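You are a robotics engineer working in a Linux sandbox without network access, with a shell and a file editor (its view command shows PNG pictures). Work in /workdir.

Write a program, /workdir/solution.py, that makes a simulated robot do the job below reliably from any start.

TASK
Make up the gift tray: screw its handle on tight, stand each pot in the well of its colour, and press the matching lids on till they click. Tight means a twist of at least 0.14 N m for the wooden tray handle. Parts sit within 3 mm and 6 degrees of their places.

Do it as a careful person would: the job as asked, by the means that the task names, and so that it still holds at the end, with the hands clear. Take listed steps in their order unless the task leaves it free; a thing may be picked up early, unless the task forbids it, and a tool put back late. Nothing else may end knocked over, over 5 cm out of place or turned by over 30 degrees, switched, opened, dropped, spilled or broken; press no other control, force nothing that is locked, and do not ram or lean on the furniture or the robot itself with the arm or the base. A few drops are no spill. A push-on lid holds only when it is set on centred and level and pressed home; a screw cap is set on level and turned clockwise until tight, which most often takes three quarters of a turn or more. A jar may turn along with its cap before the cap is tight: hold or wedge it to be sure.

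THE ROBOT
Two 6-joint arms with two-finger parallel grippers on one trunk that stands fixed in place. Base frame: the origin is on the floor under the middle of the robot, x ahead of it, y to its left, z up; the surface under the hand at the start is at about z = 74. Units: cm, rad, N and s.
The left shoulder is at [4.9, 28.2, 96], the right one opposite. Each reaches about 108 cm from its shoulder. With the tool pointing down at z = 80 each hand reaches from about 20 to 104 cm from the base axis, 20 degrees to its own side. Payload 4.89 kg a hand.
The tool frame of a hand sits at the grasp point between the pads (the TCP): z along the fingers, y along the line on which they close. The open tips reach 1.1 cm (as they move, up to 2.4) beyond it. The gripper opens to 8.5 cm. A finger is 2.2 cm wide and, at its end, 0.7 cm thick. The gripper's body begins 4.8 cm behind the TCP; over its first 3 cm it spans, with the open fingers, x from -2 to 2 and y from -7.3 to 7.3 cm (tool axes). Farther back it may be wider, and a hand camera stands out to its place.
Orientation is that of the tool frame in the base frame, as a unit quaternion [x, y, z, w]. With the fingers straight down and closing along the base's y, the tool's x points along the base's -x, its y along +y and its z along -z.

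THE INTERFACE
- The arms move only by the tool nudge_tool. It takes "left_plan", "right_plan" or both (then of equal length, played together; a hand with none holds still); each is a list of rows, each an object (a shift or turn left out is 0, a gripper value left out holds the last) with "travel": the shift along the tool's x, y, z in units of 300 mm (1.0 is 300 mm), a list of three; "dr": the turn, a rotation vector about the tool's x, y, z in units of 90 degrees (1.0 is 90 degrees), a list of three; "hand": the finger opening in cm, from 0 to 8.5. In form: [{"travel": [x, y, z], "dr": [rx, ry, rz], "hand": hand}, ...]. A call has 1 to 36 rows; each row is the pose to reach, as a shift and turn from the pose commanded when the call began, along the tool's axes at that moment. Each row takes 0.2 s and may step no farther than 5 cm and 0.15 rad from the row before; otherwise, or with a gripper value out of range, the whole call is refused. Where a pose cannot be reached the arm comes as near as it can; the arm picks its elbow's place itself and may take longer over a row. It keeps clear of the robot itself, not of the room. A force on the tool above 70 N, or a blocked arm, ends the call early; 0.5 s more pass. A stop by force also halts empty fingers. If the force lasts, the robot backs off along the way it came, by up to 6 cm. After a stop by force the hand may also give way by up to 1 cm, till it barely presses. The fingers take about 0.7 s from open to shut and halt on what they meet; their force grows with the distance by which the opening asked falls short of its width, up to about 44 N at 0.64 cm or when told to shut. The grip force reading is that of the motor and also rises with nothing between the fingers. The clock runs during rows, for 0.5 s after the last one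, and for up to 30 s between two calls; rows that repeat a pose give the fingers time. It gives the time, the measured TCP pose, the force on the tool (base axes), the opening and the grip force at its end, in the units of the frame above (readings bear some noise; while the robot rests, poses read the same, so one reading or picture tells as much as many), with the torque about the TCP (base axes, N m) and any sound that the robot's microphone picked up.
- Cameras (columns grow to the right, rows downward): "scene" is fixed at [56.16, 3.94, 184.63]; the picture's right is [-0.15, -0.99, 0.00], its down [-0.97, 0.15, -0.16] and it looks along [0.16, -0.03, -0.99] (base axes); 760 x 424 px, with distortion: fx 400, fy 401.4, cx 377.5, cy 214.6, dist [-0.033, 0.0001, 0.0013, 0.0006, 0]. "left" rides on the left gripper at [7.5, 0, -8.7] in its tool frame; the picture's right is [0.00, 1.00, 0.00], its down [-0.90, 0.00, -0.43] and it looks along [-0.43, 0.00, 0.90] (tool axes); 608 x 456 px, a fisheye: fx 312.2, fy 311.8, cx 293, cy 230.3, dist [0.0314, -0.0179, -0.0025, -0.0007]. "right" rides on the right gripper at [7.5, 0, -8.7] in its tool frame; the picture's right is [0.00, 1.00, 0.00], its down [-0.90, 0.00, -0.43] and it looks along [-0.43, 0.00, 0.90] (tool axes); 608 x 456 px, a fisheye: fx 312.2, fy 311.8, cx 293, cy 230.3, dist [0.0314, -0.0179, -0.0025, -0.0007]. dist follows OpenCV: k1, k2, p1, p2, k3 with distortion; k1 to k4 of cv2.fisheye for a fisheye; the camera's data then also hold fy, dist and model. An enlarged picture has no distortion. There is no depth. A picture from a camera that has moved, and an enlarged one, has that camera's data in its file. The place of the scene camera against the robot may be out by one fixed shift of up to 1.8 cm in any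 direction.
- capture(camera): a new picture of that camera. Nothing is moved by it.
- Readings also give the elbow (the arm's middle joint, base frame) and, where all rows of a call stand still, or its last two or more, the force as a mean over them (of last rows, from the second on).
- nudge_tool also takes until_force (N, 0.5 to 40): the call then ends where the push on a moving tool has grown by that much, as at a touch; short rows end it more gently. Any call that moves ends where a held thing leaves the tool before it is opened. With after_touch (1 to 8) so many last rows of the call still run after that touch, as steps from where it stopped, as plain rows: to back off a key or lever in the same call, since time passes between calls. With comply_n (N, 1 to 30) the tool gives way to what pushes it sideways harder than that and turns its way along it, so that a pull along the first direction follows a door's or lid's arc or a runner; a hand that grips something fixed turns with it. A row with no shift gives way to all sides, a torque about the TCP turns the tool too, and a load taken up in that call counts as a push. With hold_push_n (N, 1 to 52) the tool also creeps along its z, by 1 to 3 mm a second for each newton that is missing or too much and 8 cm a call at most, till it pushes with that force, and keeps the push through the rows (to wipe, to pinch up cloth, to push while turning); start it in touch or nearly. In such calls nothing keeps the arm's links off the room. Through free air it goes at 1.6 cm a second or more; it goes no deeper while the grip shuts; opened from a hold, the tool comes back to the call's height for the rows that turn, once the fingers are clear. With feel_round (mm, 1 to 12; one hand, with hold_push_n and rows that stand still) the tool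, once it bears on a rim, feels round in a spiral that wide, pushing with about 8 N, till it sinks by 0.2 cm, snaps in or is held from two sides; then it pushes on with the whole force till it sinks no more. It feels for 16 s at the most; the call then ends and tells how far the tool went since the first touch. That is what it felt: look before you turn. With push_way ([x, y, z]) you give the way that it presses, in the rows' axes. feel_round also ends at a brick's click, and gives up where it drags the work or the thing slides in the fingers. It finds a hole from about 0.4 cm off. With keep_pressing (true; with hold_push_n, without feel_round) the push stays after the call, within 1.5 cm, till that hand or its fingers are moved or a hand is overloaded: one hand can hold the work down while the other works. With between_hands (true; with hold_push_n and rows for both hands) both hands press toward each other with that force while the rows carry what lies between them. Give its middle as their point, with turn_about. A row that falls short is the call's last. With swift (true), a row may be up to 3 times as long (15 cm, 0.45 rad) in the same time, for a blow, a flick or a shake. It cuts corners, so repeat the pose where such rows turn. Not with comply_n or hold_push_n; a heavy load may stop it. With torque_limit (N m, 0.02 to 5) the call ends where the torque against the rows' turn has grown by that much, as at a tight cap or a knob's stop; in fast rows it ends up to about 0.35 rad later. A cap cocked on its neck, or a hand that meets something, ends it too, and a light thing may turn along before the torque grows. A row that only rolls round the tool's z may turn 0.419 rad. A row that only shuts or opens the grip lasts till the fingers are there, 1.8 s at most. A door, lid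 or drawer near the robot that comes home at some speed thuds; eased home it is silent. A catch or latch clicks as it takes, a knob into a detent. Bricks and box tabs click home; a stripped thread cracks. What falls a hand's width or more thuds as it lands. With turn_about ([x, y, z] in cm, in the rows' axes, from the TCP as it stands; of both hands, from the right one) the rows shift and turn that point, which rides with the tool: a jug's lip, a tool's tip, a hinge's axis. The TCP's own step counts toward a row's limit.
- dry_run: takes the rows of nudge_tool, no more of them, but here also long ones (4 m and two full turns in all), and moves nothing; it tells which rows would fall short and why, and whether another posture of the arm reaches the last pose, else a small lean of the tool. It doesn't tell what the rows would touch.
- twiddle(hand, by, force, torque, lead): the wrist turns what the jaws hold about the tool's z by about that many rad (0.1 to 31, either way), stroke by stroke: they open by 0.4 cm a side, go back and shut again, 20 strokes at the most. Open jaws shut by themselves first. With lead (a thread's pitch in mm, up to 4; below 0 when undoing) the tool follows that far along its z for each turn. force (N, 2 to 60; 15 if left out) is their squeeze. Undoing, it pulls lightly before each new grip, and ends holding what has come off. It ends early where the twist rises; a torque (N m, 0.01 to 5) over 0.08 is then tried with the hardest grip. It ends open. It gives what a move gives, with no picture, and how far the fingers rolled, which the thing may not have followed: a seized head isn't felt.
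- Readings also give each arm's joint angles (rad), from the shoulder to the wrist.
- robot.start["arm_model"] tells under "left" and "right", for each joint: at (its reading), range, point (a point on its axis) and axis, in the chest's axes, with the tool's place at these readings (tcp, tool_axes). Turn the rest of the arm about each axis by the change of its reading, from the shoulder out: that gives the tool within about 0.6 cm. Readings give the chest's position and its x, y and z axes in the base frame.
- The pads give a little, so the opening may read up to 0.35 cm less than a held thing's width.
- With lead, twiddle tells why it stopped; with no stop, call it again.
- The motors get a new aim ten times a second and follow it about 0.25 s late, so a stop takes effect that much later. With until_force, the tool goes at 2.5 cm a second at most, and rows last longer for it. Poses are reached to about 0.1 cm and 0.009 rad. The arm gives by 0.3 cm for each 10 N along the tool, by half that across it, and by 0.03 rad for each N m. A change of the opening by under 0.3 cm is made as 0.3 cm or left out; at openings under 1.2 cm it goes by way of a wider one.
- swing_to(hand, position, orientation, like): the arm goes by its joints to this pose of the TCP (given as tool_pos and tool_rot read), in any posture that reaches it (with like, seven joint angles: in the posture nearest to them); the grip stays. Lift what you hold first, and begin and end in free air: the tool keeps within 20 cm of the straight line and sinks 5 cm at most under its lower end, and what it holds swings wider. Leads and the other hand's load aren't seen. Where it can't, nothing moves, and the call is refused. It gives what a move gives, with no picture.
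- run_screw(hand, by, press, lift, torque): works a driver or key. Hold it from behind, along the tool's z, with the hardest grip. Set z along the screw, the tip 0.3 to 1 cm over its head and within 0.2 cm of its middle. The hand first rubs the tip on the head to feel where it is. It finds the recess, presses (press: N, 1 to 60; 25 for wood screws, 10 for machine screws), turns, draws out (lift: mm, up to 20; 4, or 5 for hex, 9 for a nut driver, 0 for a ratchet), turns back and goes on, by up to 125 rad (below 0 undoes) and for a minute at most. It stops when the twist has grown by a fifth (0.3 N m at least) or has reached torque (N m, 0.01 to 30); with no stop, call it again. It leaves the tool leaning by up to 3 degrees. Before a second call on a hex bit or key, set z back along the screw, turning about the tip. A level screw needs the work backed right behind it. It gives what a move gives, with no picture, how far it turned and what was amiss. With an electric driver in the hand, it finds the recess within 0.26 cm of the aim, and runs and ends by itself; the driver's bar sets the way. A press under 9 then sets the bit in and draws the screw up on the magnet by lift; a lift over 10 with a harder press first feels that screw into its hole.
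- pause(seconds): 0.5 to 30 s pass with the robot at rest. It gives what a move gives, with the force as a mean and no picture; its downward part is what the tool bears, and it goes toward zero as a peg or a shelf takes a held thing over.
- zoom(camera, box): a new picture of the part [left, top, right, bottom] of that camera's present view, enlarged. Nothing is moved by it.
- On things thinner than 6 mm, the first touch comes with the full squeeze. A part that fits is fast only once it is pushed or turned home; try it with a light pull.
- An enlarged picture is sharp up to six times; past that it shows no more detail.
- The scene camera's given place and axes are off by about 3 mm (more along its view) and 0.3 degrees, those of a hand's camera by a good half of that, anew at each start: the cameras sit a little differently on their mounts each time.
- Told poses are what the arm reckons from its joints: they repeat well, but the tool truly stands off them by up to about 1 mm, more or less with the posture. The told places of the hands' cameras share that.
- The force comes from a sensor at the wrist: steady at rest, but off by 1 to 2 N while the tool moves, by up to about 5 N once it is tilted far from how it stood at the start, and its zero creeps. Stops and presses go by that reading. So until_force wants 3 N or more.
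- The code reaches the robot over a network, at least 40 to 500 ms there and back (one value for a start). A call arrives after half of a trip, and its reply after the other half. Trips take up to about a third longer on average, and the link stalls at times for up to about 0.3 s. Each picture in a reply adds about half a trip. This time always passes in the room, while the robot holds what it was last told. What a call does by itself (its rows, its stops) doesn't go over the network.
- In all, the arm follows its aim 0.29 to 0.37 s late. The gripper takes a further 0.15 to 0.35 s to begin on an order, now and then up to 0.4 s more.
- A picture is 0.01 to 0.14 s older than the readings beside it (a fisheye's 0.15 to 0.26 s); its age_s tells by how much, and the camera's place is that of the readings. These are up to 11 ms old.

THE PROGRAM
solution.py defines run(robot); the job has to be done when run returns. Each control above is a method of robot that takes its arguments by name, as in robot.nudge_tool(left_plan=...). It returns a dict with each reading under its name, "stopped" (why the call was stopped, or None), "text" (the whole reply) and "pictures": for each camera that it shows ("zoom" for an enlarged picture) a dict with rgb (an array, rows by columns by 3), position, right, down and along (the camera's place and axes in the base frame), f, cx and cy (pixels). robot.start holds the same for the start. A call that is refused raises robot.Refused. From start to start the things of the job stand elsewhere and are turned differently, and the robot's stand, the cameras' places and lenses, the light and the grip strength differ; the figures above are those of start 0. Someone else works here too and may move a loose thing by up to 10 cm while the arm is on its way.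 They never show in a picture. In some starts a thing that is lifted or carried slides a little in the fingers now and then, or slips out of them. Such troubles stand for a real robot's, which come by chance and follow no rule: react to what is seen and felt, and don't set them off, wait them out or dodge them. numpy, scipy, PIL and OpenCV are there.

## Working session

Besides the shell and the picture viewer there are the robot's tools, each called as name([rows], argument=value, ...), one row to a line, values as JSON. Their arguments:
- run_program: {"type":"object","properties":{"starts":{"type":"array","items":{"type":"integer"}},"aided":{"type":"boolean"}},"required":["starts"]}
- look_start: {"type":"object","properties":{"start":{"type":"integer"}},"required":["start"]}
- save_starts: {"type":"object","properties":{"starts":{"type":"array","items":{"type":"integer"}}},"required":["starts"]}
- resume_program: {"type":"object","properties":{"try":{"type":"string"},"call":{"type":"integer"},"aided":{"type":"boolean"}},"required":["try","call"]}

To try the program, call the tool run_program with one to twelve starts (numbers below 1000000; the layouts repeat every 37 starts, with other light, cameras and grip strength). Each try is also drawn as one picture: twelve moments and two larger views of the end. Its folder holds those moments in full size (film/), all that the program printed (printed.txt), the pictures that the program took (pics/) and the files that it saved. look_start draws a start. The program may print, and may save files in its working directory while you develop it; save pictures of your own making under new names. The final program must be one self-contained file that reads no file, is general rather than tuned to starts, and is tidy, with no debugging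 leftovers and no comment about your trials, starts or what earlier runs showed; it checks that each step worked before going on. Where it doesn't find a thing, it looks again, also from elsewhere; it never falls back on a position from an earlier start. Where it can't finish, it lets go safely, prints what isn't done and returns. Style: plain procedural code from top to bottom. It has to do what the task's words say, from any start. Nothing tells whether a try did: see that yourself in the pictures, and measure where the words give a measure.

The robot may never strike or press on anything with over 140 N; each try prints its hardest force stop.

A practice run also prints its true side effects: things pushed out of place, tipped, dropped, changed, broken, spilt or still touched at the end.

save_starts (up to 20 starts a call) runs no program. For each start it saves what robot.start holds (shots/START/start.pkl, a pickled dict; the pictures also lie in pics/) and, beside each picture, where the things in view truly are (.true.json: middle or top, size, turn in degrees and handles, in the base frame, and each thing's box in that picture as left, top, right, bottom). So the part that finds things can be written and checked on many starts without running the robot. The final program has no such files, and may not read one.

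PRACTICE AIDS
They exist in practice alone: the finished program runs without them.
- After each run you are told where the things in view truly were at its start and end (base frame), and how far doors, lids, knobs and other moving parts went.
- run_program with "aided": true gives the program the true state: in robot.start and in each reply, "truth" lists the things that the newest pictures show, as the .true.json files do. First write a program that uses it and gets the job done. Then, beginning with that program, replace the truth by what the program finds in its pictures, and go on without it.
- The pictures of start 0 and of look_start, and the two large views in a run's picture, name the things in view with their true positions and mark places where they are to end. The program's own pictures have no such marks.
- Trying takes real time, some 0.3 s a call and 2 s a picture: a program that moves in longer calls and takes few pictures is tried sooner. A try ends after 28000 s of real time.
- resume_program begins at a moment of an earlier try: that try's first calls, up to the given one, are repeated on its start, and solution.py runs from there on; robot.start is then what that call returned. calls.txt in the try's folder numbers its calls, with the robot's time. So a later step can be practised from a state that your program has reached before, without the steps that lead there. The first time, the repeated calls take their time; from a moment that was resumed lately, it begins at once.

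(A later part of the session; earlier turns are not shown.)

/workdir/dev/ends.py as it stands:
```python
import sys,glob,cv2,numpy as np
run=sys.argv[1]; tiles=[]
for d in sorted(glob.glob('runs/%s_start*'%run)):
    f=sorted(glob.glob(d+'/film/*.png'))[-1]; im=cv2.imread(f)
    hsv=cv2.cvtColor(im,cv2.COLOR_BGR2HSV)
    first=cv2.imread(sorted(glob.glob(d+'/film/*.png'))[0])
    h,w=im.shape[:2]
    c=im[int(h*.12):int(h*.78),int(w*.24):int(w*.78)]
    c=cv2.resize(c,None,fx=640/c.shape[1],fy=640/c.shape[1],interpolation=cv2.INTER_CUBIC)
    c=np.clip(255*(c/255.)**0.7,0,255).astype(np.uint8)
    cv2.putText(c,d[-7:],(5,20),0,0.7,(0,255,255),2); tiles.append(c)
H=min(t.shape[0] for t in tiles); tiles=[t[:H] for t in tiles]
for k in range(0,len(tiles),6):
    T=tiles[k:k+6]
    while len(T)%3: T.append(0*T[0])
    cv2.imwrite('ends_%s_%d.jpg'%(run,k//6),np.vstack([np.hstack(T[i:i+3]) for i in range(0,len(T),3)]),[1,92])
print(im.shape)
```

run_program(starts=[400,403,407,409,413,416,419,421,425,428,431,434])

```text
start 400: the program ran to its end; ended at 1178 s after 589 calls; force stops 0; side effects: none; picture: runs/050_start400/film.png
truly, at the start (base frame, cm): wooden gift tray middle [81.6, -2.5, 75.7], turned -95.0 degrees; red band pot middle [73.6, 25.7, 76.1], turned -129.0 degrees; blue band pot middle [64.0, 18.2, 76.1], turned 174.0 degrees; yellow band pot middle [85.6, 27.9, 76.1], turned -163.0 degrees; purple band pot middle [64.9, 31.4, 76.1], turned 55.0 degrees; green band pot middle [74.6, 35.4, 76.1], turned -46.0 degrees; orange band pot middle [88.6, 36.0, 76.1], turned -95.0 degrees; white band pot middle [85.0, 19.6, 76.1], turned 144.0 degrees; black band pot middle [73.8, 16.3, 76.1], turned -121.0 degrees; red pot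 lid middle [66.1, -22.4, 74.6], turned 63.0 degrees; blue pot lid middle [78.9, -21.3, 74.6], turned -73.0 degrees; yellow pot lid middle [75.1, -30.2, 74.6], turned -54.0 degrees; purple pot lid middle [85.7, -32.4, 74.6], turned 1.0 degrees; green pot lid middle [94.0, -30.2, 74.6], turned 43.0 degrees; orange pot lid middle [62.0, -9.8, 74.6], turned 31.0 degrees; white pot lid middle [64.4, -37.3, 74.6], turned 30.0 degrees
truly, at the end (base frame, cm): wooden gift tray middle [81.6, -2.6, 75.7], turned -96.0 degrees; red band pot middle [73.1, -1.6, 76.8], turned -89.0 degrees; blue band pot middle [75.1, -7.8, 76.8], turned 46.0 degrees; yellow band pot middle [80.7, -10.9, 76.8], turned 137.0 degrees; purple band pot middle [86.9, -9.1, 76.8], turned 63.0 degrees; green band pot middle [90.1, -3.5, 76.8], turned 54.0 degrees; orange band pot middle [88.1, 2.8, 76.8], turned -23.0 degrees; white band pot middle [82.5, 5.9, 76.8], turned 87.0 degrees; black band pot middle [76.2, 3.9, 76.8], turned -173.0 degrees; red pot lid middle [73.1, -1.6, 78.6], turned 22.0 degrees; blue pot lid middle [75.1, -7.8, 78.6], turned -141.0 degrees; yellow pot lid middle [80.7, -10.9, 78.6], turned 41.0 degrees; purple pot lid middle [86.9, -9.1, 78.6], turned -28.0 degrees; green pot lid middle [90.1, -3.5, 78.6], turned -162.0 degrees; orange pot lid middle [88.1, 2.8, 78.6], turned 146.0 degrees; white pot lid middle [82.5, 5.9, 78.6], turned 9.0 degrees
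The gift tray is made up.

start 403: the program ran to its end; ended at 1253 s after 656 calls; force stops 0; side effects: none; picture: runs/050_start403/film.png
truly, at the start (base frame, cm): wooden gift tray middle [80.9, 3.4, 75.7], turned -90.0 degrees; red band pot middle [97.2, 29.6, 76.1], turned 140.0 degrees; blue band pot middle [86.4, 20.2, 76.1], turned -15.0 degrees; yellow band pot middle [91.9, 39.5, 76.1], turned 82.0 degrees; purple band pot middle [65.1, 22.9, 76.1], turned -5.0 degrees; green band pot middle [78.1, 21.7, 76.1], turned -56.0 degrees; orange band pot middle [67.6, 38.5, 76.1], turned -25.0 degrees; white band pot middle [85.7, 31.6, 76.1], turned 121.0 degrees; black band pot middle [93.5, 19.6, 76.1], turned -1.0 degrees; red pot lid middle [77.0, -17.1, 74.6], turned 172.0 degrees; blue pot lid middle [84.9, -15.3, 74.6], turned -177.0 degrees; yellow pot lid middle [84.1, -29.4, 74.6], turned -13.0 degrees; purple pot lid middle [94.9, -26.2, 74.6], turned 5.0 degrees; green pot lid middle [64.2, 11.0, 74.6], turned -176.0 degrees; orange pot lid middle [93.4, -16.9, 74.6], turned -111.0 degrees; white pot lid middle [66.0, -30.5, 74.6], turned -114.0 degrees
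truly, at the end (base frame, cm): wooden gift tray middle [81.1, 3.5, 75.7], turned -90.0 degrees; red band pot middle [72.6, 3.5, 76.8], turned -104.0 degrees; blue band pot middle [75.0, -2.4, 76.8], turned -51.0 degrees; yellow band pot middle [81.0, -5.0, 76.8], turned 30.0 degrees; purple band pot middle [87.1, -2.5, 76.8], turned -93.0 degrees; green band pot middle [89.5, 3.4, 76.8], turned -76.0 degrees; orange band pot middle [87.0, 9.4, 76.8], turned 62.0 degrees; white band pot middle [81.1, 12.0, 76.8], turned 57.0 degrees; black band pot middle [75.2, 9.5, 76.8], turned -62.0 degrees; red pot lid middle [72.6, 3.5, 78.6], turned 132.0 degrees; blue pot lid middle [75.0, -2.4, 78.6], turned -101.0 degrees; yellow pot lid middle [81.0, -5.0, 78.6], turned 35.0 degrees; purple pot lid middle [87.1, -2.5, 78.6], turned 33.0 degrees; green pot lid middle [89.5, 3.4, 78.6], turned 64.0 degrees; orange pot lid middle [87.0, 9.4, 78.6], turned -123.0 degrees; white pot lid middle [81.1, 12.0, 78.6], turned 154.0 degrees
Trouble: the blue lid is not where it was
The gift tray is made up.

start 407: the program ran to its end; ended at 1413 s after 651 calls; force stops 0; side effects: none; picture: runs/050_start407/film.png
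truly, at the start (base frame, cm): wooden gift tray middle [85.1, 0.3, 75.7], turned 89.0 degrees; red band pot middle [66.7, 13.1, 76.1], turned 167.0 degrees; blue band pot middle [67.0, -3.4, 76.1], turned -91.0 degrees; yellow band pot middle [84.3, 22.2, 76.1], turned -45.0 degrees; purple band pot middle [64.0, 26.9, 76.1], turned -30.0 degrees; green band pot middle [93.6, 34.2, 76.1], turned -36.0 degrees; orange band pot middle [72.8, 27.5, 76.1], turned -176.0 degrees; white band pot middle [74.6, 18.9, 76.1], turned -15.0 degrees; black band pot middle [93.6, 20.0, 76.1], turned 19.0 degrees; red pot lid middle [74.6, -31.8, 74.6], turned 25.0 degrees; blue pot lid middle [84.3, -18.3, 74.6], turned 137.0 degrees; yellow pot lid middle [74.8, -18.3, 74.6], turned -45.0 degrees; purple pot lid middle [97.0, -39.0, 74.6], turned 146.0 degrees; green pot lid middle [64.3, -12.7, 74.6], turned 134.0 degrees; orange pot lid middle [94.7, -29.8, 74.6], turned 137.0 degrees; white pot lid middle [83.5, -27.3, 74.6], turned 24.0 degrees
truly, at the end (base frame, cm): wooden gift tray middle [85.1, 0.4, 75.7], turned 89.0 degrees; red band pot middle [93.5, 0.4, 76.8], turned 158.0 degrees; blue band pot middle [91.2, 6.3, 76.8], turned -15.0 degrees; yellow band pot middle [85.2, 8.7, 76.8], turned 35.0 degrees; purple band pot middle [79.3, 6.4, 76.8], turned -35.0 degrees; green band pot middle [76.7, 0.5, 76.8], turned -8.0 degrees; orange band pot middle [79.0, -5.5, 76.8], turned -85.0 degrees; white band pot middle [84.9, -8.1, 76.8], turned -33.0 degrees; black band pot middle [91.1, -5.6, 76.8], turned 3.0 degrees; red pot lid middle [93.5, 0.4, 78.6], turned -27.0 degrees; blue pot lid middle [91.2, 6.3, 78.6], turned 140.0 degrees; yellow pot lid middle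 [85.2, 8.7, 78.6], turned -149.0 degrees; purple pot lid middle [79.3, 6.4, 78.6], turned -171.0 degrees; green pot lid middle [76.7, 0.5, 78.6], turned 157.0 degrees; orange pot lid middle [79.0, -5.5, 78.6], turned 97.0 degrees; white pot lid middle [84.9, -8.1, 78.6], turned 79.0 degrees
Trouble: the purple pot is not where it was
The gift tray is made up.

start 409: the program ran to its end; ended at 1181 s after 565 calls; force stops 0; side effects: none; picture: runs/050_start409/film.png
truly, at the start (base frame, cm): wooden gift tray middle [83.0, -1.1, 75.7], turned -89.0 degrees; red band pot middle [65.2, 27.1, 76.1], turned -129.0 degrees; blue band pot middle [61.5, 16.6, 76.1], turned 111.0 degrees; yellow band pot middle [88.1, 21.5, 76.1], turned -101.0 degrees; purple band pot middle [65.1, 4.5, 76.1], turned 73.0 degrees; green band pot middle [68.3, 38.7, 76.1], turned 80.0 degrees; orange band pot middle [69.9, 18.5, 76.1], turned -1.0 degrees; white band pot middle [77.8, 19.7, 76.1], turned 117.0 degrees; black band pot middle [76.4, 32.6, 76.1], turned 82.0 degrees; red pot lid middle [67.1, -21.8, 74.6], turned -152.0 degrees; blue pot lid middle [91.0, -19.7, 74.6], turned -29.0 degrees; yellow pot lid middle [80.3, -19.8, 74.6], turned -148.0 degrees; purple pot lid middle [81.8, -31.6, 74.6], turned 32.0 degrees; green pot lid middle [65.6, -9.7, 74.6], turned -103.0 degrees; orange pot lid middle [97.4, -30.2, 74.6], turned 31.0 degrees; white pot lid middle [73.2, -36.4, 74.6], turned 10.0 degrees
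truly, at the end (base frame, cm): wooden gift tray middle [83.3, -1.3, 75.7], turned -90.0 degrees; red band pot middle [74.8, -1.3, 76.8], turned -80.0 degrees; blue band pot middle [77.2, -7.3, 76.8], turned 63.0 degrees; yellow band pot middle [83.2, -9.8, 76.8], turned -142.0 degrees; purple band pot middle [89.2, -7.3, 76.8], turned -46.0 degrees; green band pot middle [91.8, -1.2, 76.8], turned 132.0 degrees; orange band pot middle [89.2, 4.7, 76.8], turned -45.0 degrees; white band pot middle [83.2, 7.1, 76.8], turned -177.0 degrees; black band pot middle [77.2, 4.5, 76.8], turned 11.0 degrees; red pot lid middle [74.8, -1.3, 78.6], turned 164.0 degrees; blue pot lid middle [77.2, -7.3, 78.6], turned -20.0 degrees; yellow pot lid middle [83.2, -9.8, 78.6], turned -167.0 degrees; purple pot lid middle [89.2, -7.3, 78.6], turned 53.0 degrees; green pot lid middle [91.8, -1.2, 78.6], turned 165.0 degrees; orange pot lid middle [89.2, 4.7, 78.6], turned 23.0 degrees; white pot lid middle [83.2, 7.1, 78.6], turned -6.0 degrees
The gift tray is made up.

start 413: the program ran to its end; ended at 1154 s after 568 calls; force stops 0; side effects: none; picture: runs/050_start413/film.png
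truly, at the start (base frame, cm): wooden gift tray middle [82.0, -8.2, 75.7], turned -91.0 degrees; red band pot middle [77.3, 23.2, 76.1], turned -175.0 degrees; blue band pot middle [89.8, 22.1, 76.1], turned 84.0 degrees; yellow band pot middle [92.8, 10.3, 76.1], turned -28.0 degrees; purple band pot middle [73.8, 15.5, 76.1], turned -102.0 degrees; green band pot middle [65.5, 0.7, 76.1], turned -89.0 degrees; orange band pot middle [63.6, 20.9, 76.1], turned -94.0 degrees; white band pot middle [65.8, 8.6, 76.1], turned -74.0 degrees; black band pot middle [64.7, -8.1, 76.1], turned 76.0 degrees; red pot lid middle [85.9, -31.0, 74.6], turned 52.0 degrees; blue pot lid middle [72.2, -27.5, 74.6], turned 95.0 degrees; yellow pot lid middle [66.9, -35.9, 74.6], turned -39.0 degrees; purple pot lid middle [102.8, -46.2, 74.6], turned 74.0 degrees; green pot lid middle [63.3, -20.3, 74.6], turned 122.0 degrees; orange pot lid middle [77.0, -37.4, 74.6], turned 163.0 degrees; white pot lid middle [71.1, -47.4, 74.6], turned 16.0 degrees
truly, at the end (base frame, cm): wooden gift tray middle [81.9, -8.2, 75.7], turned -91.0 degrees; red band pot middle [73.5, -8.0, 76.8], turned -121.0 degrees; blue band pot middle [75.8, -14.1, 76.8], turned 42.0 degrees; yellow band pot middle [81.8, -16.6, 76.8], turned -45.0 degrees; purple band pot middle [87.8, -14.3, 76.8], turned -108.0 degrees; green band pot middle [90.3, -8.3, 76.8], turned -154.0 degrees; orange band pot middle [88.0, -2.4, 76.8], turned -152.0 degrees; white band pot middle [82.1, 0.2, 76.8], turned -135.0 degrees; black band pot middle [76.1, -2.0, 76.8], turned 26.0 degrees; red pot lid middle [73.5, -8.0, 78.6], turned 11.0 degrees; blue pot lid middle [75.8, -14.1, 78.6], turned 58.0 degrees; yellow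 pot lid middle [81.8, -16.6, 78.6], turned 64.0 degrees; purple pot lid middle [87.8, -14.3, 78.6], turned 108.0 degrees; green pot lid middle [90.3, -8.3, 78.6], turned 53.0 degrees; orange pot lid middle [88.0, -2.4, 78.6], turned 142.0 degrees; white pot lid middle [82.1, 0.2, 78.6], turned 159.0 degrees
The gift tray is made up.

start 416: the program ran to its end; ended at 1460 s after 641 calls; force stops 0; side effects: none; picture: runs/050_start416/film.png
truly, at the start (base frame, cm): wooden gift tray middle [80.5, -1.5, 75.7], turned -90.0 degrees; red band pot middle [98.8, 24.7, 76.1], turned 142.0 degrees; blue band pot middle [63.6, 14.6, 76.1], turned -60.0 degrees; yellow band pot middle [89.6, 34.5, 76.1], turned -153.0 degrees; purple band pot middle [67.4, 38.0, 76.1], turned -79.0 degrees; green band pot middle [80.7, 31.1, 76.1], turned 18.0 degrees; orange band pot middle [85.1, 22.2, 76.1], turned 68.0 degrees; white band pot middle [65.7, 27.4, 76.1], turned 67.0 degrees; black band pot middle [76.7, 21.7, 76.1], turned -162.0 degrees; red pot lid middle [69.5, -26.1, 74.6], turned -93.0 degrees; blue pot lid middle [91.9, -19.7, 74.6], turned -107.0 degrees; yellow pot lid middle [62.7, -5.1, 74.6], turned 107.0 degrees; purple pot lid middle [101.2, -30.3, 74.6], turned 16.0 degrees; green pot lid middle [93.2, -38.5, 74.6], turned -79.0 degrees; orange pot lid middle [61.6, -19.2, 74.6], turned -76.0 degrees; white pot lid middle [84.6, -35.2, 74.6], turned -112.0 degrees
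truly, at the end (base frame, cm): wooden gift tray middle [80.4, -1.8, 75.7], turned -91.0 degrees; red band pot middle [71.9, -1.6, 76.8], turned 128.0 degrees; blue band pot middle [74.3, -7.6, 76.8], turned -146.0 degrees; yellow band pot middle [80.2, -10.2, 76.8], turned -138.0 degrees; purple band pot middle [86.2, -7.9, 76.8], turned -48.0 degrees; green band pot middle [88.9, -2.0, 76.8], turned -55.0 degrees; orange band pot middle [86.4, 4.1, 76.8], turned 159.0 degrees; white band pot middle [80.6, 6.5, 76.8], turned 2.0 degrees; black band pot middle [74.6, 4.2, 76.8], turned 135.0 degrees; red pot lid middle [71.9, -1.6, 78.6], turned -110.0 degrees; blue pot lid middle [74.3, -7.6, 78.6], turned -152.0 degrees; yellow pot lid middle [80.2, -10.2, 78.6], turned 106.0 degrees; purple pot lid middle [86.2, -7.9, 78.6], turned 66.0 degrees; green pot lid middle [88.9, -2.0, 78.6], turned 93.0 degrees; orange pot lid middle [86.4, 4.1, 78.6], turned 44.0 degrees; white pot lid middle [80.6, 6.5, 78.6], turned -97.0 degrees
Trouble: the blue pot is not where it was
The gift tray is made up.

start 419: the program ran to its end; ended at 1184 s after 575 calls; force stops 0; side effects: none; picture: runs/050_start419/film.png
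truly, at the start (base frame, cm): wooden gift tray middle [85.5, 3.5, 75.7], turned -90.0 degrees; red band pot middle [72.4, 22.2, 76.1], turned 29.0 degrees; blue band pot middle [68.1, 9.3, 76.1], turned 145.0 degrees; yellow band pot middle [100.1, 23.4, 76.1], turned -120.0 degrees; purple band pot middle [69.8, 44.5, 76.1], turned 136.0 degrees; green band pot middle [89.8, 30.6, 76.1], turned -19.0 degrees; orange band pot middle [73.7, 31.4, 76.1], turned 63.0 degrees; white band pot middle [82.7, 40.7, 76.1], turned -39.0 degrees; black band pot middle [91.0, 22.4, 76.1], turned -52.0 degrees; red pot lid middle [79.4, -27.6, 74.6], turned 7.0 degrees; blue pot lid middle [68.0, -1.2, 74.6], turned 73.0 degrees; yellow pot lid middle [90.1, -34.6, 74.6], turned -128.0 degrees; purple pot lid middle [92.8, -14.5, 74.6], turned 65.0 degrees; green pot lid middle [95.7, -25.8, 74.6], turned -3.0 degrees; orange pot lid middle [79.2, -19.0, 74.6], turned 174.0 degrees; white pot lid middle [65.5, -19.8, 74.6], turned -50.0 degrees
truly, at the end (base frame, cm): wooden gift tray middle [85.5, 3.4, 75.7], turned -90.0 degrees; red band pot middle [76.9, 3.4, 76.8], turned 81.0 degrees; blue band pot middle [79.4, -2.7, 76.8], turned 21.0 degrees; yellow band pot middle [85.5, -5.1, 76.8], turned -64.0 degrees; purple band pot middle [91.5, -2.6, 76.8], turned -115.0 degrees; green band pot middle [93.9, 3.3, 76.8], turned 19.0 degrees; orange band pot middle [91.4, 9.4, 76.8], turned 83.0 degrees; white band pot middle [85.5, 11.8, 76.8], turned -107.0 degrees; black band pot middle [79.5, 9.3, 76.8], turned -112.0 degrees; red pot lid middle [76.9, 3.4, 78.6], turned 0.0 degrees; blue pot lid middle [79.4, -2.7, 78.6], turned 18.0 degrees; yellow pot lid middle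 [85.5, -5.1, 78.6], turned -68.0 degrees; purple pot lid middle [91.5, -2.6, 78.6], turned 57.0 degrees; green pot lid middle [93.9, 3.3, 78.6], turned -22.0 degrees; orange pot lid middle [91.4, 9.4, 78.6], turned -164.0 degrees; white pot lid middle [85.5, 11.8, 78.6], turned 110.0 degrees
The gift tray is made up.

start 421: the program ran to its end; ended at 1398 s after 579 calls; force stops 0; side effects: none; picture: runs/050_start421/film.png
truly, at the start (base frame, cm): wooden gift tray middle [82.7, 7.8, 75.7], turned -93.0 degrees; red band pot middle [93.4, 44.3, 76.1], turned -44.0 degrees; blue band pot middle [65.2, 33.7, 76.1], turned 61.0 degrees; yellow band pot middle [87.7, 34.0, 76.1], turned 60.0 degrees; purple band pot middle [61.1, 44.2, 76.1], turned 58.0 degrees; green band pot middle [77.6, 33.3, 76.1], turned -99.0 degrees; orange band pot middle [70.7, 45.0, 76.1], turned -102.0 degrees; white band pot middle [90.0, 26.0, 76.1], turned -36.0 degrees; black band pot middle [64.5, 21.9, 76.1], turned -22.0 degrees; red pot lid middle [63.9, 1.1, 74.6], turned -169.0 degrees; blue pot lid middle [68.2, -19.4, 74.6], turned 84.0 degrees; yellow pot lid middle [74.4, -10.5, 74.6], turned 158.0 degrees; purple pot lid middle [103.8, -23.4, 74.6], turned 4.0 degrees; green pot lid middle [64.4, -8.0, 74.6], turned -136.0 degrees; orange pot lid middle [83.8, -11.8, 74.6], turned 3.0 degrees; white pot lid middle [87.2, -19.9, 74.6], turned -85.0 degrees
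truly, at the end (base frame, cm): wooden gift tray middle [82.7, 7.7, 75.7], turned -93.0 degrees; red band pot middle [74.4, 8.1, 76.8], turned -118.0 degrees; blue band pot middle [76.6, 2.0, 76.8], turned -13.0 degrees; yellow band pot middle [82.4, -0.7, 76.8], turned 130.0 degrees; purple band pot middle [88.4, 1.5, 76.8], turned 89.0 degrees; green band pot middle [91.2, 7.2, 76.8], turned -164.0 degrees; orange band pot middle [89.1, 13.3, 76.8], turned -25.0 degrees; white band pot middle [83.2, 16.2, 76.8], turned -89.0 degrees; black band pot middle [77.2, 14.0, 76.8], turned -76.0 degrees; red pot lid middle [74.4, 8.1, 78.6], turned -110.0 degrees; blue pot lid middle [76.6, 2.0, 78.6], turned 155.0 degrees; yellow pot lid middle [82.4, -0.7, 78.6], turned 153.0 degrees; purple pot lid middle [88.4, 1.5, 78.6], turned 42.0 degrees; green pot lid middle [91.2, 7.2, 78.6], turned -113.0 degrees; orange pot lid middle [89.1, 13.3, 78.6], turned -74.0 degrees; white pot lid middle [83.2, 16.2, 78.6], turned -27.0 degrees
The gift tray is made up.

start 425: the program ran to its end; ended at 1209 s after 580 calls; force stops 0; side effects: none; picture: runs/050_start425/film.png
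truly, at the start (base frame, cm): wooden gift tray middle [86.5, 7.7, 75.7], turned -93.0 degrees; red band pot middle [89.0, 34.1, 76.1], turned 17.0 degrees; blue band pot middle [77.6, 38.9, 76.1], turned -68.0 degrees; yellow band pot middle [78.2, 25.6, 76.1], turned -146.0 degrees; purple band pot middle [79.0, 48.3, 76.1], turned -178.0 degrees; green band pot middle [96.7, 35.9, 76.1], turned 32.0 degrees; orange band pot middle [67.1, 13.4, 76.1], turned 170.0 degrees; white band pot middle [93.2, 26.0, 76.1], turned -75.0 degrees; black band pot middle [91.3, 44.4, 76.1], turned -99.0 degrees; red pot lid middle [68.6, -3.1, 74.6], turned -177.0 degrees; blue pot lid middle [100.3, -13.5, 74.6], turned -72.0 degrees; yellow pot lid middle [82.3, -14.9, 74.6], turned 173.0 degrees; purple pot lid middle [95.2, -22.7, 74.6], turned -27.0 degrees; green pot lid middle [74.3, -11.7, 74.6], turned -178.0 degrees; orange pot lid middle [91.4, -11.7, 74.6], turned -79.0 degrees; white pot lid middle [72.9, -29.3, 74.6], turned -74.0 degrees
truly, at the end (base frame, cm): wooden gift tray middle [86.4, 7.9, 75.7], turned -93.0 degrees; red band pot middle [78.0, 8.4, 76.8], turned -53.0 degrees; blue band pot middle [80.1, 2.4, 76.8], turned -126.0 degrees; yellow band pot middle [85.9, -0.4, 76.8], turned -116.0 degrees; purple band pot middle [92.0, 1.7, 76.8], turned -118.0 degrees; green band pot middle [94.8, 7.6, 76.8], turned -32.0 degrees; orange band pot middle [92.6, 13.6, 76.8], turned -105.0 degrees; white band pot middle [86.8, 16.5, 76.8], turned -133.0 degrees; black band pot middle [80.8, 14.2, 76.8], turned -169.0 degrees; red pot lid middle [78.0, 8.4, 78.6], turned -118.0 degrees; blue pot lid middle [80.1, 2.4, 78.6], turned -110.0 degrees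; yellow pot lid middle [85.9, -0.4, 78.6], turned -38.0 degrees; purple pot lid middle [92.0, 1.7, 78.6], turned 67.0 degrees; green pot lid middle [94.8, 7.6, 78.6], turned -148.0 degrees; orange pot lid middle [92.6, 13.6, 78.6], turned -93.0 degrees; white pot lid middle [86.8, 16.5, 78.6], turned -36.0 degrees
The gift tray is made up.

start 428: the program ran to its end; ended at 1257 s after 634 calls; force stops 0; side effects: none; picture: runs/050_start428/film.png
truly, at the start (base frame, cm): wooden gift tray middle [83.2, -12.4, 75.7], turned -88.0 degrees; red band pot middle [76.0, 15.5, 76.1], turned -106.0 degrees; blue band pot middle [68.0, 12.0, 76.1], turned -10.0 degrees; yellow band pot middle [86.2, 17.1, 76.1], turned -8.0 degrees; purple band pot middle [72.2, 24.3, 76.1], turned 133.0 degrees; green band pot middle [94.1, 18.7, 76.1], turned -22.0 degrees; orange band pot middle [64.1, 19.6, 76.1], turned 111.0 degrees; white band pot middle [68.2, 4.3, 76.1], turned -177.0 degrees; black band pot middle [80.9, 8.1, 76.1], turned -104.0 degrees; red pot lid middle [95.6, -49.4, 74.6], turned -46.0 degrees; blue pot lid middle [86.0, -31.3, 74.6], turned 173.0 degrees; yellow pot lid middle [63.5, -13.5, 74.6], turned 148.0 degrees; purple pot lid middle [84.0, -40.4, 74.6], turned 13.0 degrees; green pot lid middle [75.0, -33.3, 74.6], turned -165.0 degrees; orange pot lid middle [64.9, -23.7, 74.6], turned -24.0 degrees; white pot lid middle [65.6, -41.0, 74.6], turned -30.0 degrees
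truly, at the end (base frame, cm): wooden gift tray middle [83.4, -12.4, 75.7], turned -88.0 degrees; red band pot middle [74.9, -12.7, 76.8], turned -64.0 degrees; blue band pot middle [77.6, -18.6, 76.8], turned -80.0 degrees; yellow band pot middle [83.6, -20.9, 76.8], turned -5.0 degrees; purple band pot middle [89.6, -18.3, 76.8], turned 155.0 degrees; green band pot middle [91.8, -12.2, 76.8], turned -35.0 degrees; orange band pot middle [89.0, -6.2, 76.8], turned 54.0 degrees; white band pot middle [83.2, -4.0, 76.8], turned 108.0 degrees; black band pot middle [77.3, -6.7, 76.8], turned -162.0 degrees; red pot lid middle [74.9, -12.7, 78.6], turned -85.0 degrees; blue pot lid middle [77.6, -18.6, 78.6], turned 107.0 degrees; yellow pot lid middle [83.6, -20.9, 78.6], turned 133.0 degrees; purple pot lid middle [89.6, -18.3, 78.6], turned 38.0 degrees; green pot lid middle [91.8, -12.2, 78.6], turned 137.0 degrees; orange pot lid middle [89.0, -6.2, 78.6], turned -62.0 degrees; white pot lid middle [83.2, -4.0, 78.6], turned -57.0 degrees
The gift tray is made up.

start 431: the program ran to its end; ended at 1206 s after 579 calls; force stops 0; side effects: none; picture: runs/050_start431/film.png
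truly, at the start (base frame, cm): wooden gift tray middle [85.7, -7.0, 75.7], turned -86.0 degrees; red band pot middle [82.3, 20.3, 76.1], turned -91.0 degrees; blue band pot middle [69.9, 10.2, 76.1], turned -86.0 degrees; yellow band pot middle [98.4, 18.2, 76.1], turned -145.0 degrees; purple band pot middle [68.1, 30.1, 76.1], turned 14.0 degrees; green band pot middle [80.2, 28.2, 76.1], turned -151.0 degrees; orange band pot middle [70.5, 17.4, 76.1], turned -76.0 degrees; white band pot middle [90.0, 16.2, 76.1], turned -94.0 degrees; black band pot middle [78.3, 12.6, 76.1], turned -157.0 degrees; red pot lid middle [98.6, -41.0, 74.6], turned -157.0 degrees; blue pot lid middle [106.5, -29.1, 74.6], turned 139.0 degrees; yellow pot lid middle [97.2, -27.3, 74.6], turned 165.0 degrees; purple pot lid middle [87.6, -35.3, 74.6], turned 61.0 degrees; green pot lid middle [78.4, -25.7, 74.6], turned -62.0 degrees; orange pot lid middle [70.0, -43.8, 74.6], turned -151.0 degrees; white pot lid middle [68.1, -21.7, 74.6], turned -90.0 degrees
truly, at the end (base frame, cm): wooden gift tray middle [85.9, -7.3, 75.7], turned -86.0 degrees; red band pot middle [77.4, -7.8, 76.8], turned -55.0 degrees; blue band pot middle [80.3, -13.6, 76.8], turned -146.0 degrees; yellow band pot middle [86.5, -15.8, 76.8], turned -154.0 degrees; purple band pot middle [92.2, -12.9, 76.8], turned 37.0 degrees; green band pot middle [94.3, -6.8, 76.8], turned 125.0 degrees; orange band pot middle [91.4, -0.9, 76.8], turned 156.0 degrees; white band pot middle [85.5, 1.1, 76.8], turned -154.0 degrees; black band pot middle [79.6, -1.7, 76.8], turned 148.0 degrees; red pot lid middle [77.4, -7.8, 78.6], turned 155.0 degrees; blue pot lid middle [80.3, -13.6, 78.6], turned -121.0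 degrees; yellow pot lid middle [86.5, -15.8, 78.6], turned -159.0 degrees; purple pot lid middle [92.2, -12.9, 78.6], turned 121.0 degrees; green pot lid middle [94.3, -6.8, 78.6], turned -114.0 degrees; orange pot lid middle [91.4, -0.9, 78.6], turned -102.0 degrees; white pot lid middle [85.5, 1.1, 78.6], turned -106.0 degrees
The gift tray is made up.

start 434: the program ran to its end; ended at 1373 s after 624 calls; force stops 0; side effects: none; picture: runs/050_start434/film.png
truly, at the start (base frame, cm): wooden gift tray middle [89.4, 15.6, 75.7], turned -90.0 degrees; red band pot middle [89.0, 32.5, 76.1], turned 164.0 degrees; blue band pot middle [74.1, 41.6, 76.1], turned 32.0 degrees; yellow band pot middle [97.8, 49.9, 76.1], turned -35.0 degrees; purple band pot middle [70.1, 17.4, 76.1], turned -31.0 degrees; green band pot middle [74.2, 50.3, 76.1], turned -179.0 degrees; orange band pot middle [65.1, 45.4, 76.1], turned -26.0 degrees; white band pot middle [97.1, 34.6, 76.1], turned 11.0 degrees; black band pot middle [71.5, 31.7, 76.1], turned 71.0 degrees; red pot lid middle [78.9, -13.2, 74.6], turned -22.0 degrees; blue pot lid middle [98.5, -8.1, 74.6], turned -86.0 degrees; yellow pot lid middle [100.7, -21.4, 74.6], turned -40.0 degrees; purple pot lid middle [71.5, 5.3, 74.6], turned -164.0 degrees; green pot lid middle [75.9, -3.4, 74.6], turned 125.0 degrees; orange pot lid middle [89.8, -4.3, 74.6], turned 44.0 degrees; white pot lid middle [69.5, -16.8, 74.6], turned -77.0 degrees
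truly, at the end (base frame, cm): wooden gift tray middle [89.4, 15.7, 75.7], turned -90.0 degrees; red band pot middle [80.9, 15.9, 76.8], turned 59.0 degrees; blue band pot middle [83.3, 9.8, 76.8], turned 2.0 degrees; yellow band pot middle [89.3, 7.3, 76.8], turned -26.0 degrees; purple band pot middle [95.4, 9.8, 76.8], turned 114.0 degrees; green band pot middle [97.9, 15.7, 76.8], turned -143.0 degrees; orange band pot middle [95.3, 21.7, 76.8], turned 6.0 degrees; white band pot middle [89.3, 24.1, 76.8], turned 80.0 degrees; black band pot middle [83.4, 21.7, 76.8], turned 15.0 degrees; red pot lid middle [80.9, 15.9, 78.6], turned -50.0 degrees; blue pot lid middle [83.3, 9.8, 78.6], turned -114.0 degrees; yellow pot lid middle [89.3, 7.3, 78.6], turned -28.0 degrees; purple pot lid middle [95.4, 9.8, 78.6], turned -120.0 degrees; green pot lid middle [97.9, 15.7, 78.6], turned -179.0 degrees; orange pot lid middle [95.3, 21.7, 78.6], turned 36.0 degrees; white pot lid middle [89.3, 24.1, 78.6], turned 83.0 degrees
The gift tray is made up.
```

```bash
cd /workdir && cmp solution.py old/solution_050.py && echo same && python dev/ends.py 050 && ls -la ends_050_* && wc -l solution.py
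```

```text
same
(400, 640, 3)
-rw-r--r-- 1 agent agent 247200 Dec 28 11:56 ends_050_0.jpg
-rw-r--r-- 1 agent agent 250667 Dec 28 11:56 ends_050_1.jpg
1425 solution.py
```

```bash
cd /workdir && ls && ls -d */050* 2>/dev/null | head -30; cat dev/ends.py
```

```text
__pycache__
dev
ends_034_0.jpg
ends_034_1.jpg
ends_037_0.jpg
ends_037_1.jpg
ends_039_0.jpg
ends_039_1.jpg
ends_046_0.jpg
ends_046_1.jpg
ends_050_0.jpg
ends_050_1.jpg
old
pics
runs
shots
solution.py
src
start0
tmp
tmp_a.jpg
tmp_b.jpg
runs/050_start400
runs/050_start403
runs/050_start407
runs/050_start409
runs/050_start413
runs/050_start416
runs/050_start419
runs/050_start421
runs/050_start425
runs/050_start428
runs/050_start431
runs/050_start434
import sys,glob,cv2,numpy as np
run=sys.argv[1]; tiles=[]
for d in sorted(glob.glob('runs/%s_start*'%run)):
    f=sorted(glob.glob(d+'/film/*.png'))[-1]; im=cv2.imread(f)
    hsv=cv2.cvtColor(im,cv2.COLOR_BGR2HSV)
    first=cv2.imread(sorted(glob.glob(d+'/film/*.png'))[0])
    h,w=im.shape[:2]
    c=im[int(h*.12):int(h*.78),int(w*.24):int(w*.78)]
    c=cv2.resize(c,None,fx=640/c.shape[1],fy=640/c.shape[1],interpolation=cv2.INTER_CUBIC)
    c=np.clip(255*(c/255.)**0.7,0,255).astype(np.uint8)
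    cv2.putText(c,d[-7:],(5,20),0,0.7,(0,255,255),2); tiles.append(c)
H=min(t.shape[0] for t in tiles); tiles=[t[:H] for t in tiles]
for k in range(0,len(tiles),6):
    T=tiles[k:k+6]
    while len(T)%3: T.append(0*T[0])
    cv2.imwrite('ends_%s_%d.jpg'%(run,k//6),np.vstack([np.hstack(T[i:i+3]) for i in range(0,len(T),3)]),[1,92])
print(im.shape)
```

View /workdir/ends_050_0.jpg

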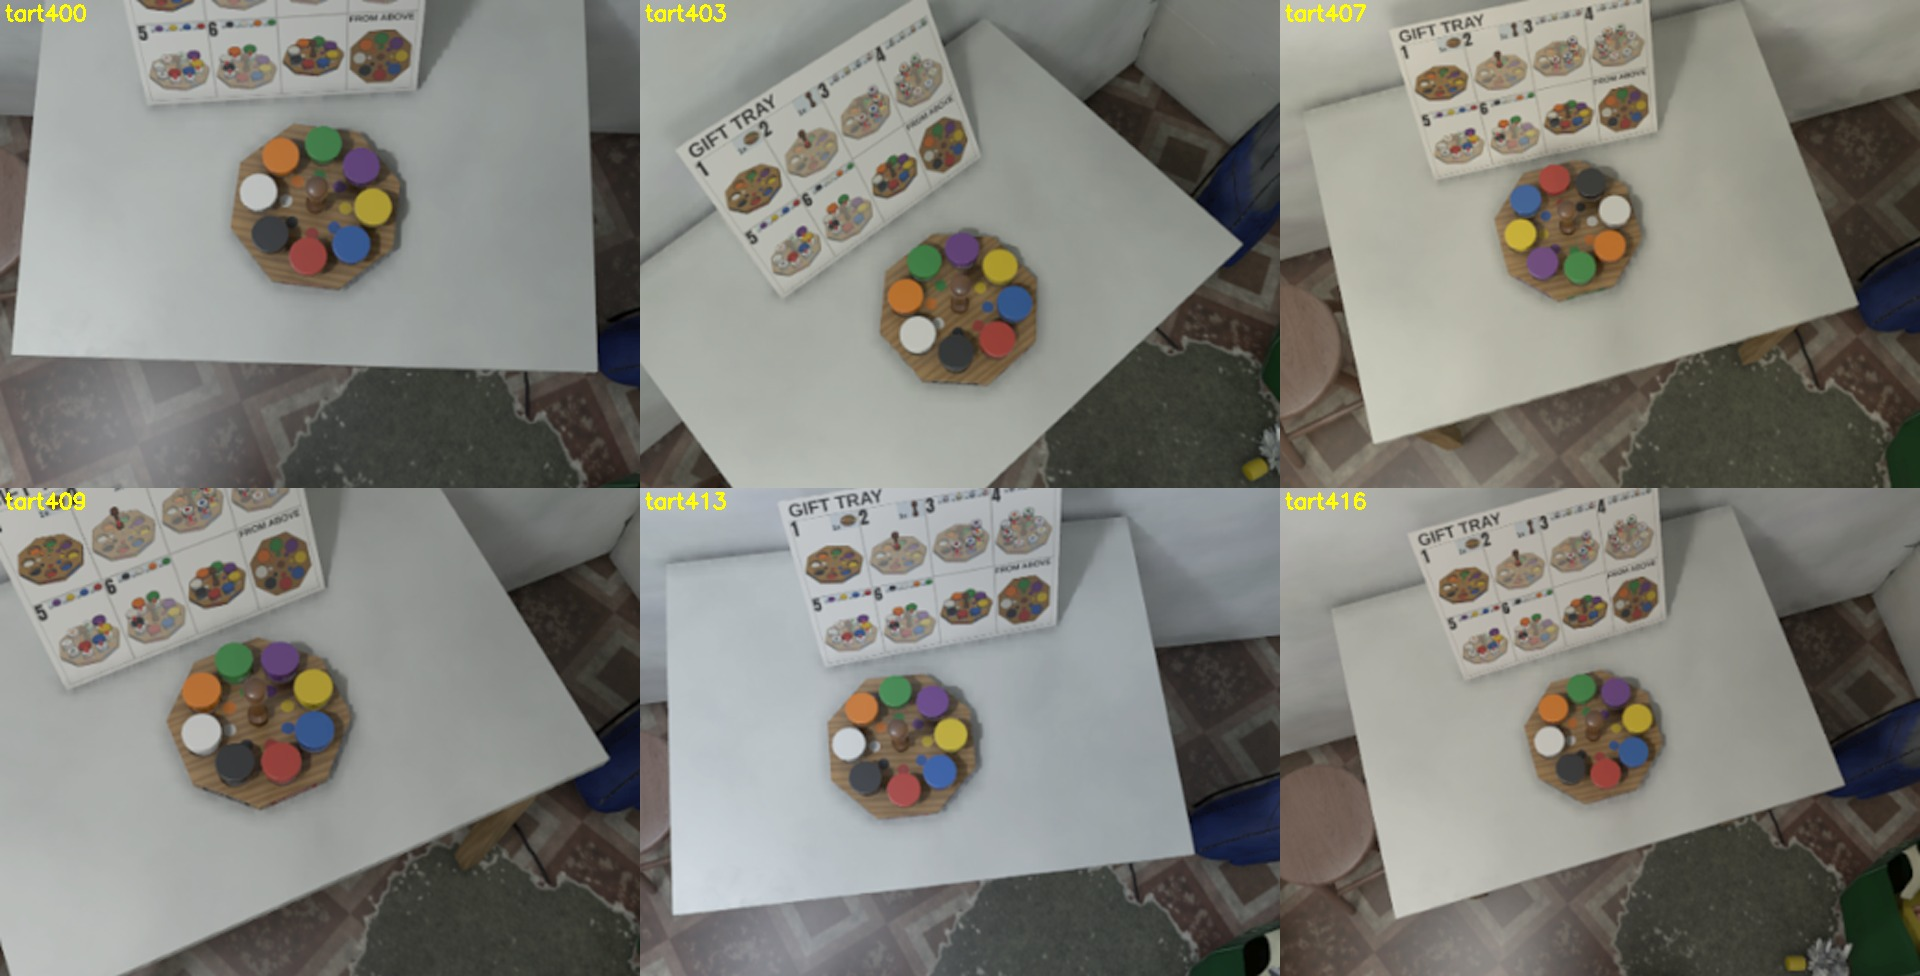

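View /workdir/ends_050_1.jpg

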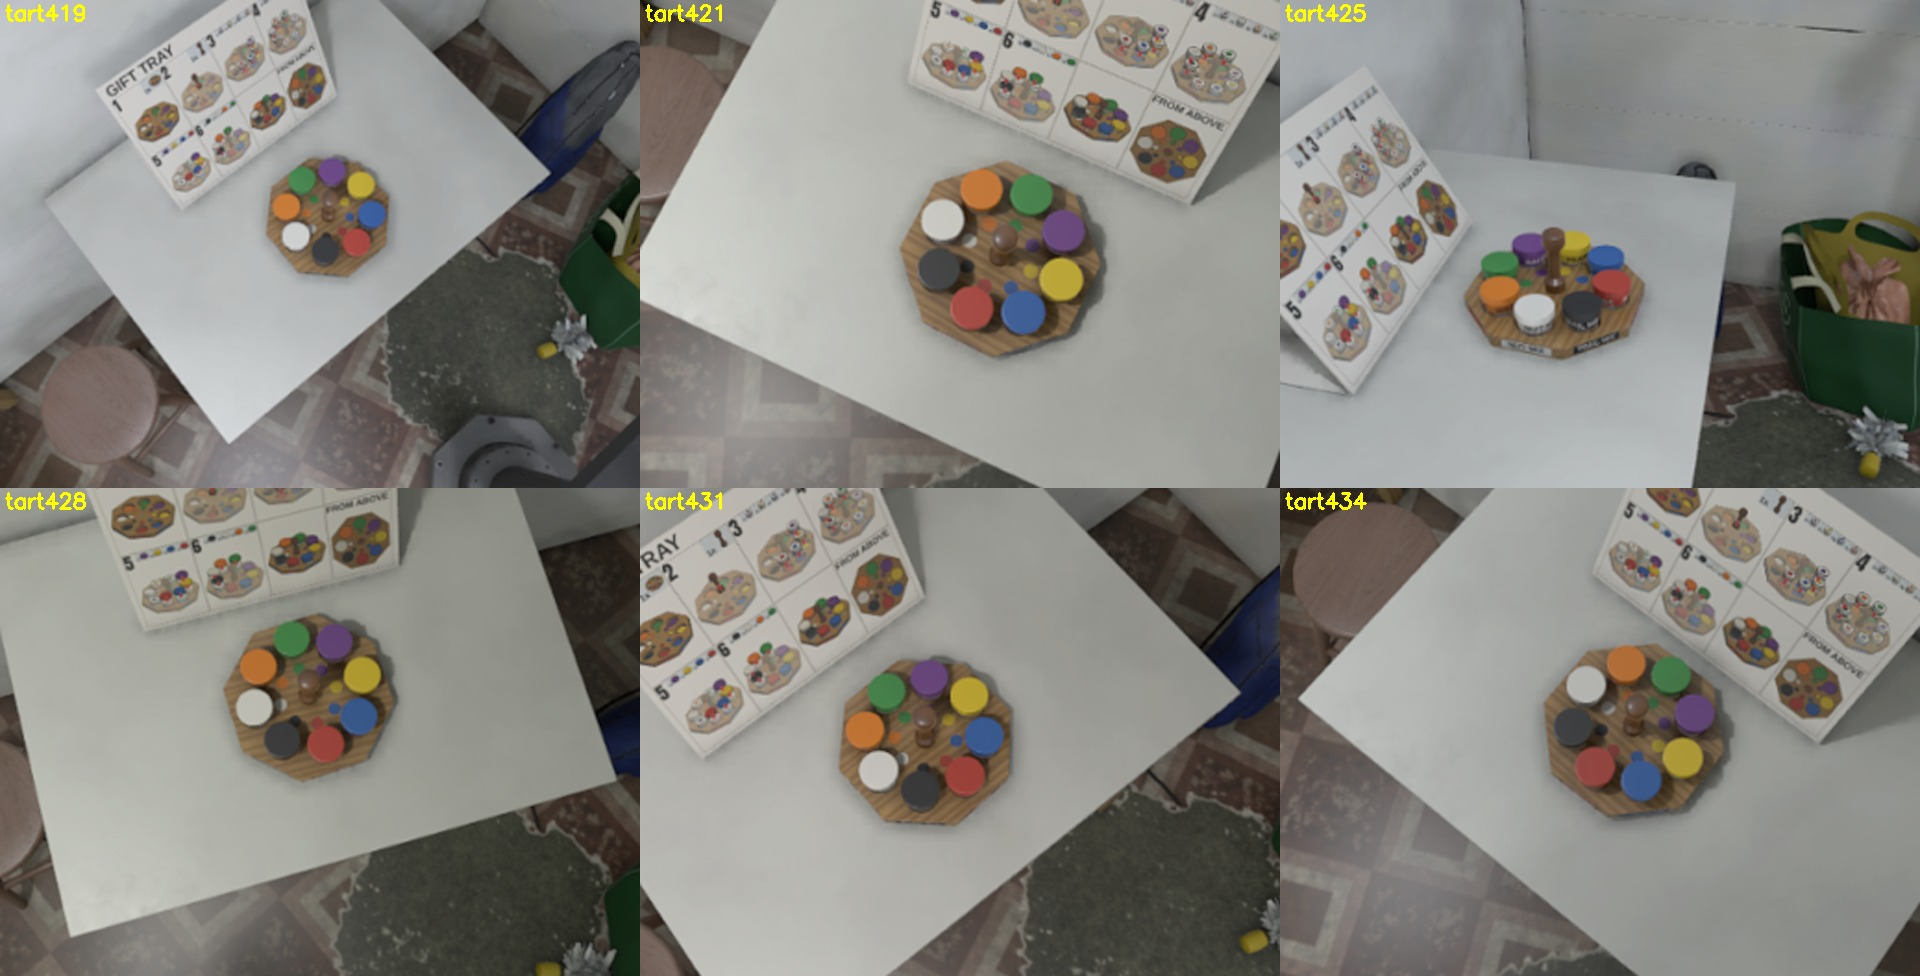

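```bash
cd /workdir && for d in runs/050_start*; do echo "== $d"; ls $d | tr '\n' ' '; echo; cat $d/printed.txt; done
```

```text
== runs/050_start400
calls.txt film film.png pics printed.txt solution.py 
The gift tray is made up.
== runs/050_start403
calls.txt film film.png pics printed.txt solution.py 
Trouble: the blue lid is not where it was
The gift tray is made up.
== runs/050_start407
calls.txt film film.png pics printed.txt solution.py 
Trouble: the purple pot is not where it was
The gift tray is made up.
== runs/050_start409
calls.txt film film.png pics printed.txt solution.py 
The gift tray is made up.
== runs/050_start413
calls.txt film film.png pics printed.txt solution.py 
The gift tray is made up.
== runs/050_start416
calls.txt film film.png pics printed.txt solution.py 
Trouble: the blue pot is not where it was
The gift tray is made up.
== runs/050_start419
calls.txt film film.png pics printed.txt solution.py 
The gift tray is made up.
== runs/050_start421
calls.txt film film.png pics printed.txt solution.py 
The gift tray is made up.
== runs/050_start425
calls.txt film film.png pics printed.txt solution.py 
The gift tray is made up.
== runs/050_start428
calls.txt film film.png pics printed.txt solution.py 
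The gift tray is made up.
== runs/050_start431
calls.txt film film.png pics printed.txt solution.py 
The gift tray is made up.
== runs/050_start434
calls.txt film film.png pics printed.txt solution.py 
The gift tray is made up.
```

```bash
cd /workdir && grep -nE "open\(|pickle|imwrite|imread|truth|np\.load|np\.save|debug|DEBUG|TODO|start [0-9]|trial|earlier" solution.py; echo ---; grep -n "^import\|^from" solution.py; echo ---; grep -n "print(" solution.py; echo ---; head -5 runs/050_start400/calls.txt | cut -c1-300; echo ---; for d in runs/050_start*; do echo "== $d"; cmp $d/solution.py solution.py; grep -iE "twiddle|torque" $d/calls.txt | cut -c1-260; done
```

```text
---
6:import itertools
7:from collections import Counter
9:import cv2
10:import numpy as np
11:from scipy.ndimage import maximum_filter
12:from scipy.optimize import least_squares, linear_sum_assignment
13:from scipy.sparse import coo_array
14:from scipy.sparse.csgraph import dijkstra
15:from scipy.spatial import cKDTree
16:from scipy.spatial.transform import Rotation
---
1414:            print('Trouble:', trouble)
1423:            print('Trouble while letting go:', trouble)
1425:    print('Not done: ' + ', '.join(undone) if undone else 'The gift tray is made up.')
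---
1 3.3 s nudge_tool
2 6.4 s nudge_tool
3 7.7 s nudge_tool
4 12.7 s nudge_tool
5 13.8 s nudge_tool
---
== runs/050_start400
133 310.9 s twiddle
134 355.6 s twiddle
135 380.3 s twiddle
136 393.7 s twiddle
== runs/050_start403
133 292.4 s twiddle
134 347.2 s twiddle
135 362.8 s twiddle
136 376.4 s twiddle
== runs/050_start407
131 323.3 s twiddle
132 377.2 s twiddle
133 411.8 s twiddle
134 424.8 s twiddle
== runs/050_start409
130 315.1 s twiddle
131 374.0 s twiddle
132 390.3 s twiddle
133 404.1 s twiddle
== runs/050_start413
131 312.4 s twiddle
132 368.5 s twiddle
133 396.2 s twiddle
134 409.0 s twiddle
== runs/050_start416
128 335.6 s twiddle
129 392.2 s twiddle
130 408.4 s twiddle
131 421.5 s twiddle
== runs/050_start419
129 306.3 s twiddle
130 360.7 s twiddle
131 376.2 s twiddle
132 389.6 s twiddle
== runs/050_start421
133 353.6 s twiddle
134 408.9 s twiddle
135 424.6 s twiddle
136 437.8 s twiddle
== runs/050_start425
129 315.0 s twiddle
130 369.4 s twiddle
131 384.8 s twiddle
132 398.3 s twiddle
== runs/050_start428
164 370.6 s twiddle
165 424.8 s twiddle
166 440.4 s twiddle
167 453.2 s twiddle
== runs/050_start431
130 297.6 s twiddle
131 351.2 s twiddle
132 376.1 s twiddle
133 389.6 s twiddle
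== runs/050_start434
162 398.0 s twiddle
163 453.4 s twiddle
164 468.9 s twiddle
165 481.9 s twiddle
```

```bash
cd /workdir && grep -nE "TIGHT|torque|twist" solution.py | head -40
```

```text
703:        way, twist = place(goal) - place(start), rotation_vector(np.linalg.inv(start) @ goal)
704:        count = np.ceil(max(np.linalg.norm(way) / (1.6 if side in loads else 4), np.linalg.norm(twist) / 0.125, 1))
705:        poses += [shift(share * way) @ start @ turn(twist, share) for share in np.arange(1, count + 1) / count]
1321:        reply = act('twiddle', hand=side, by=12, force=15, torque=0.25, lead=0.8)
1322:        stops = stops + 1 if 'torque asked' in str(reply['stopped']) else 0
```

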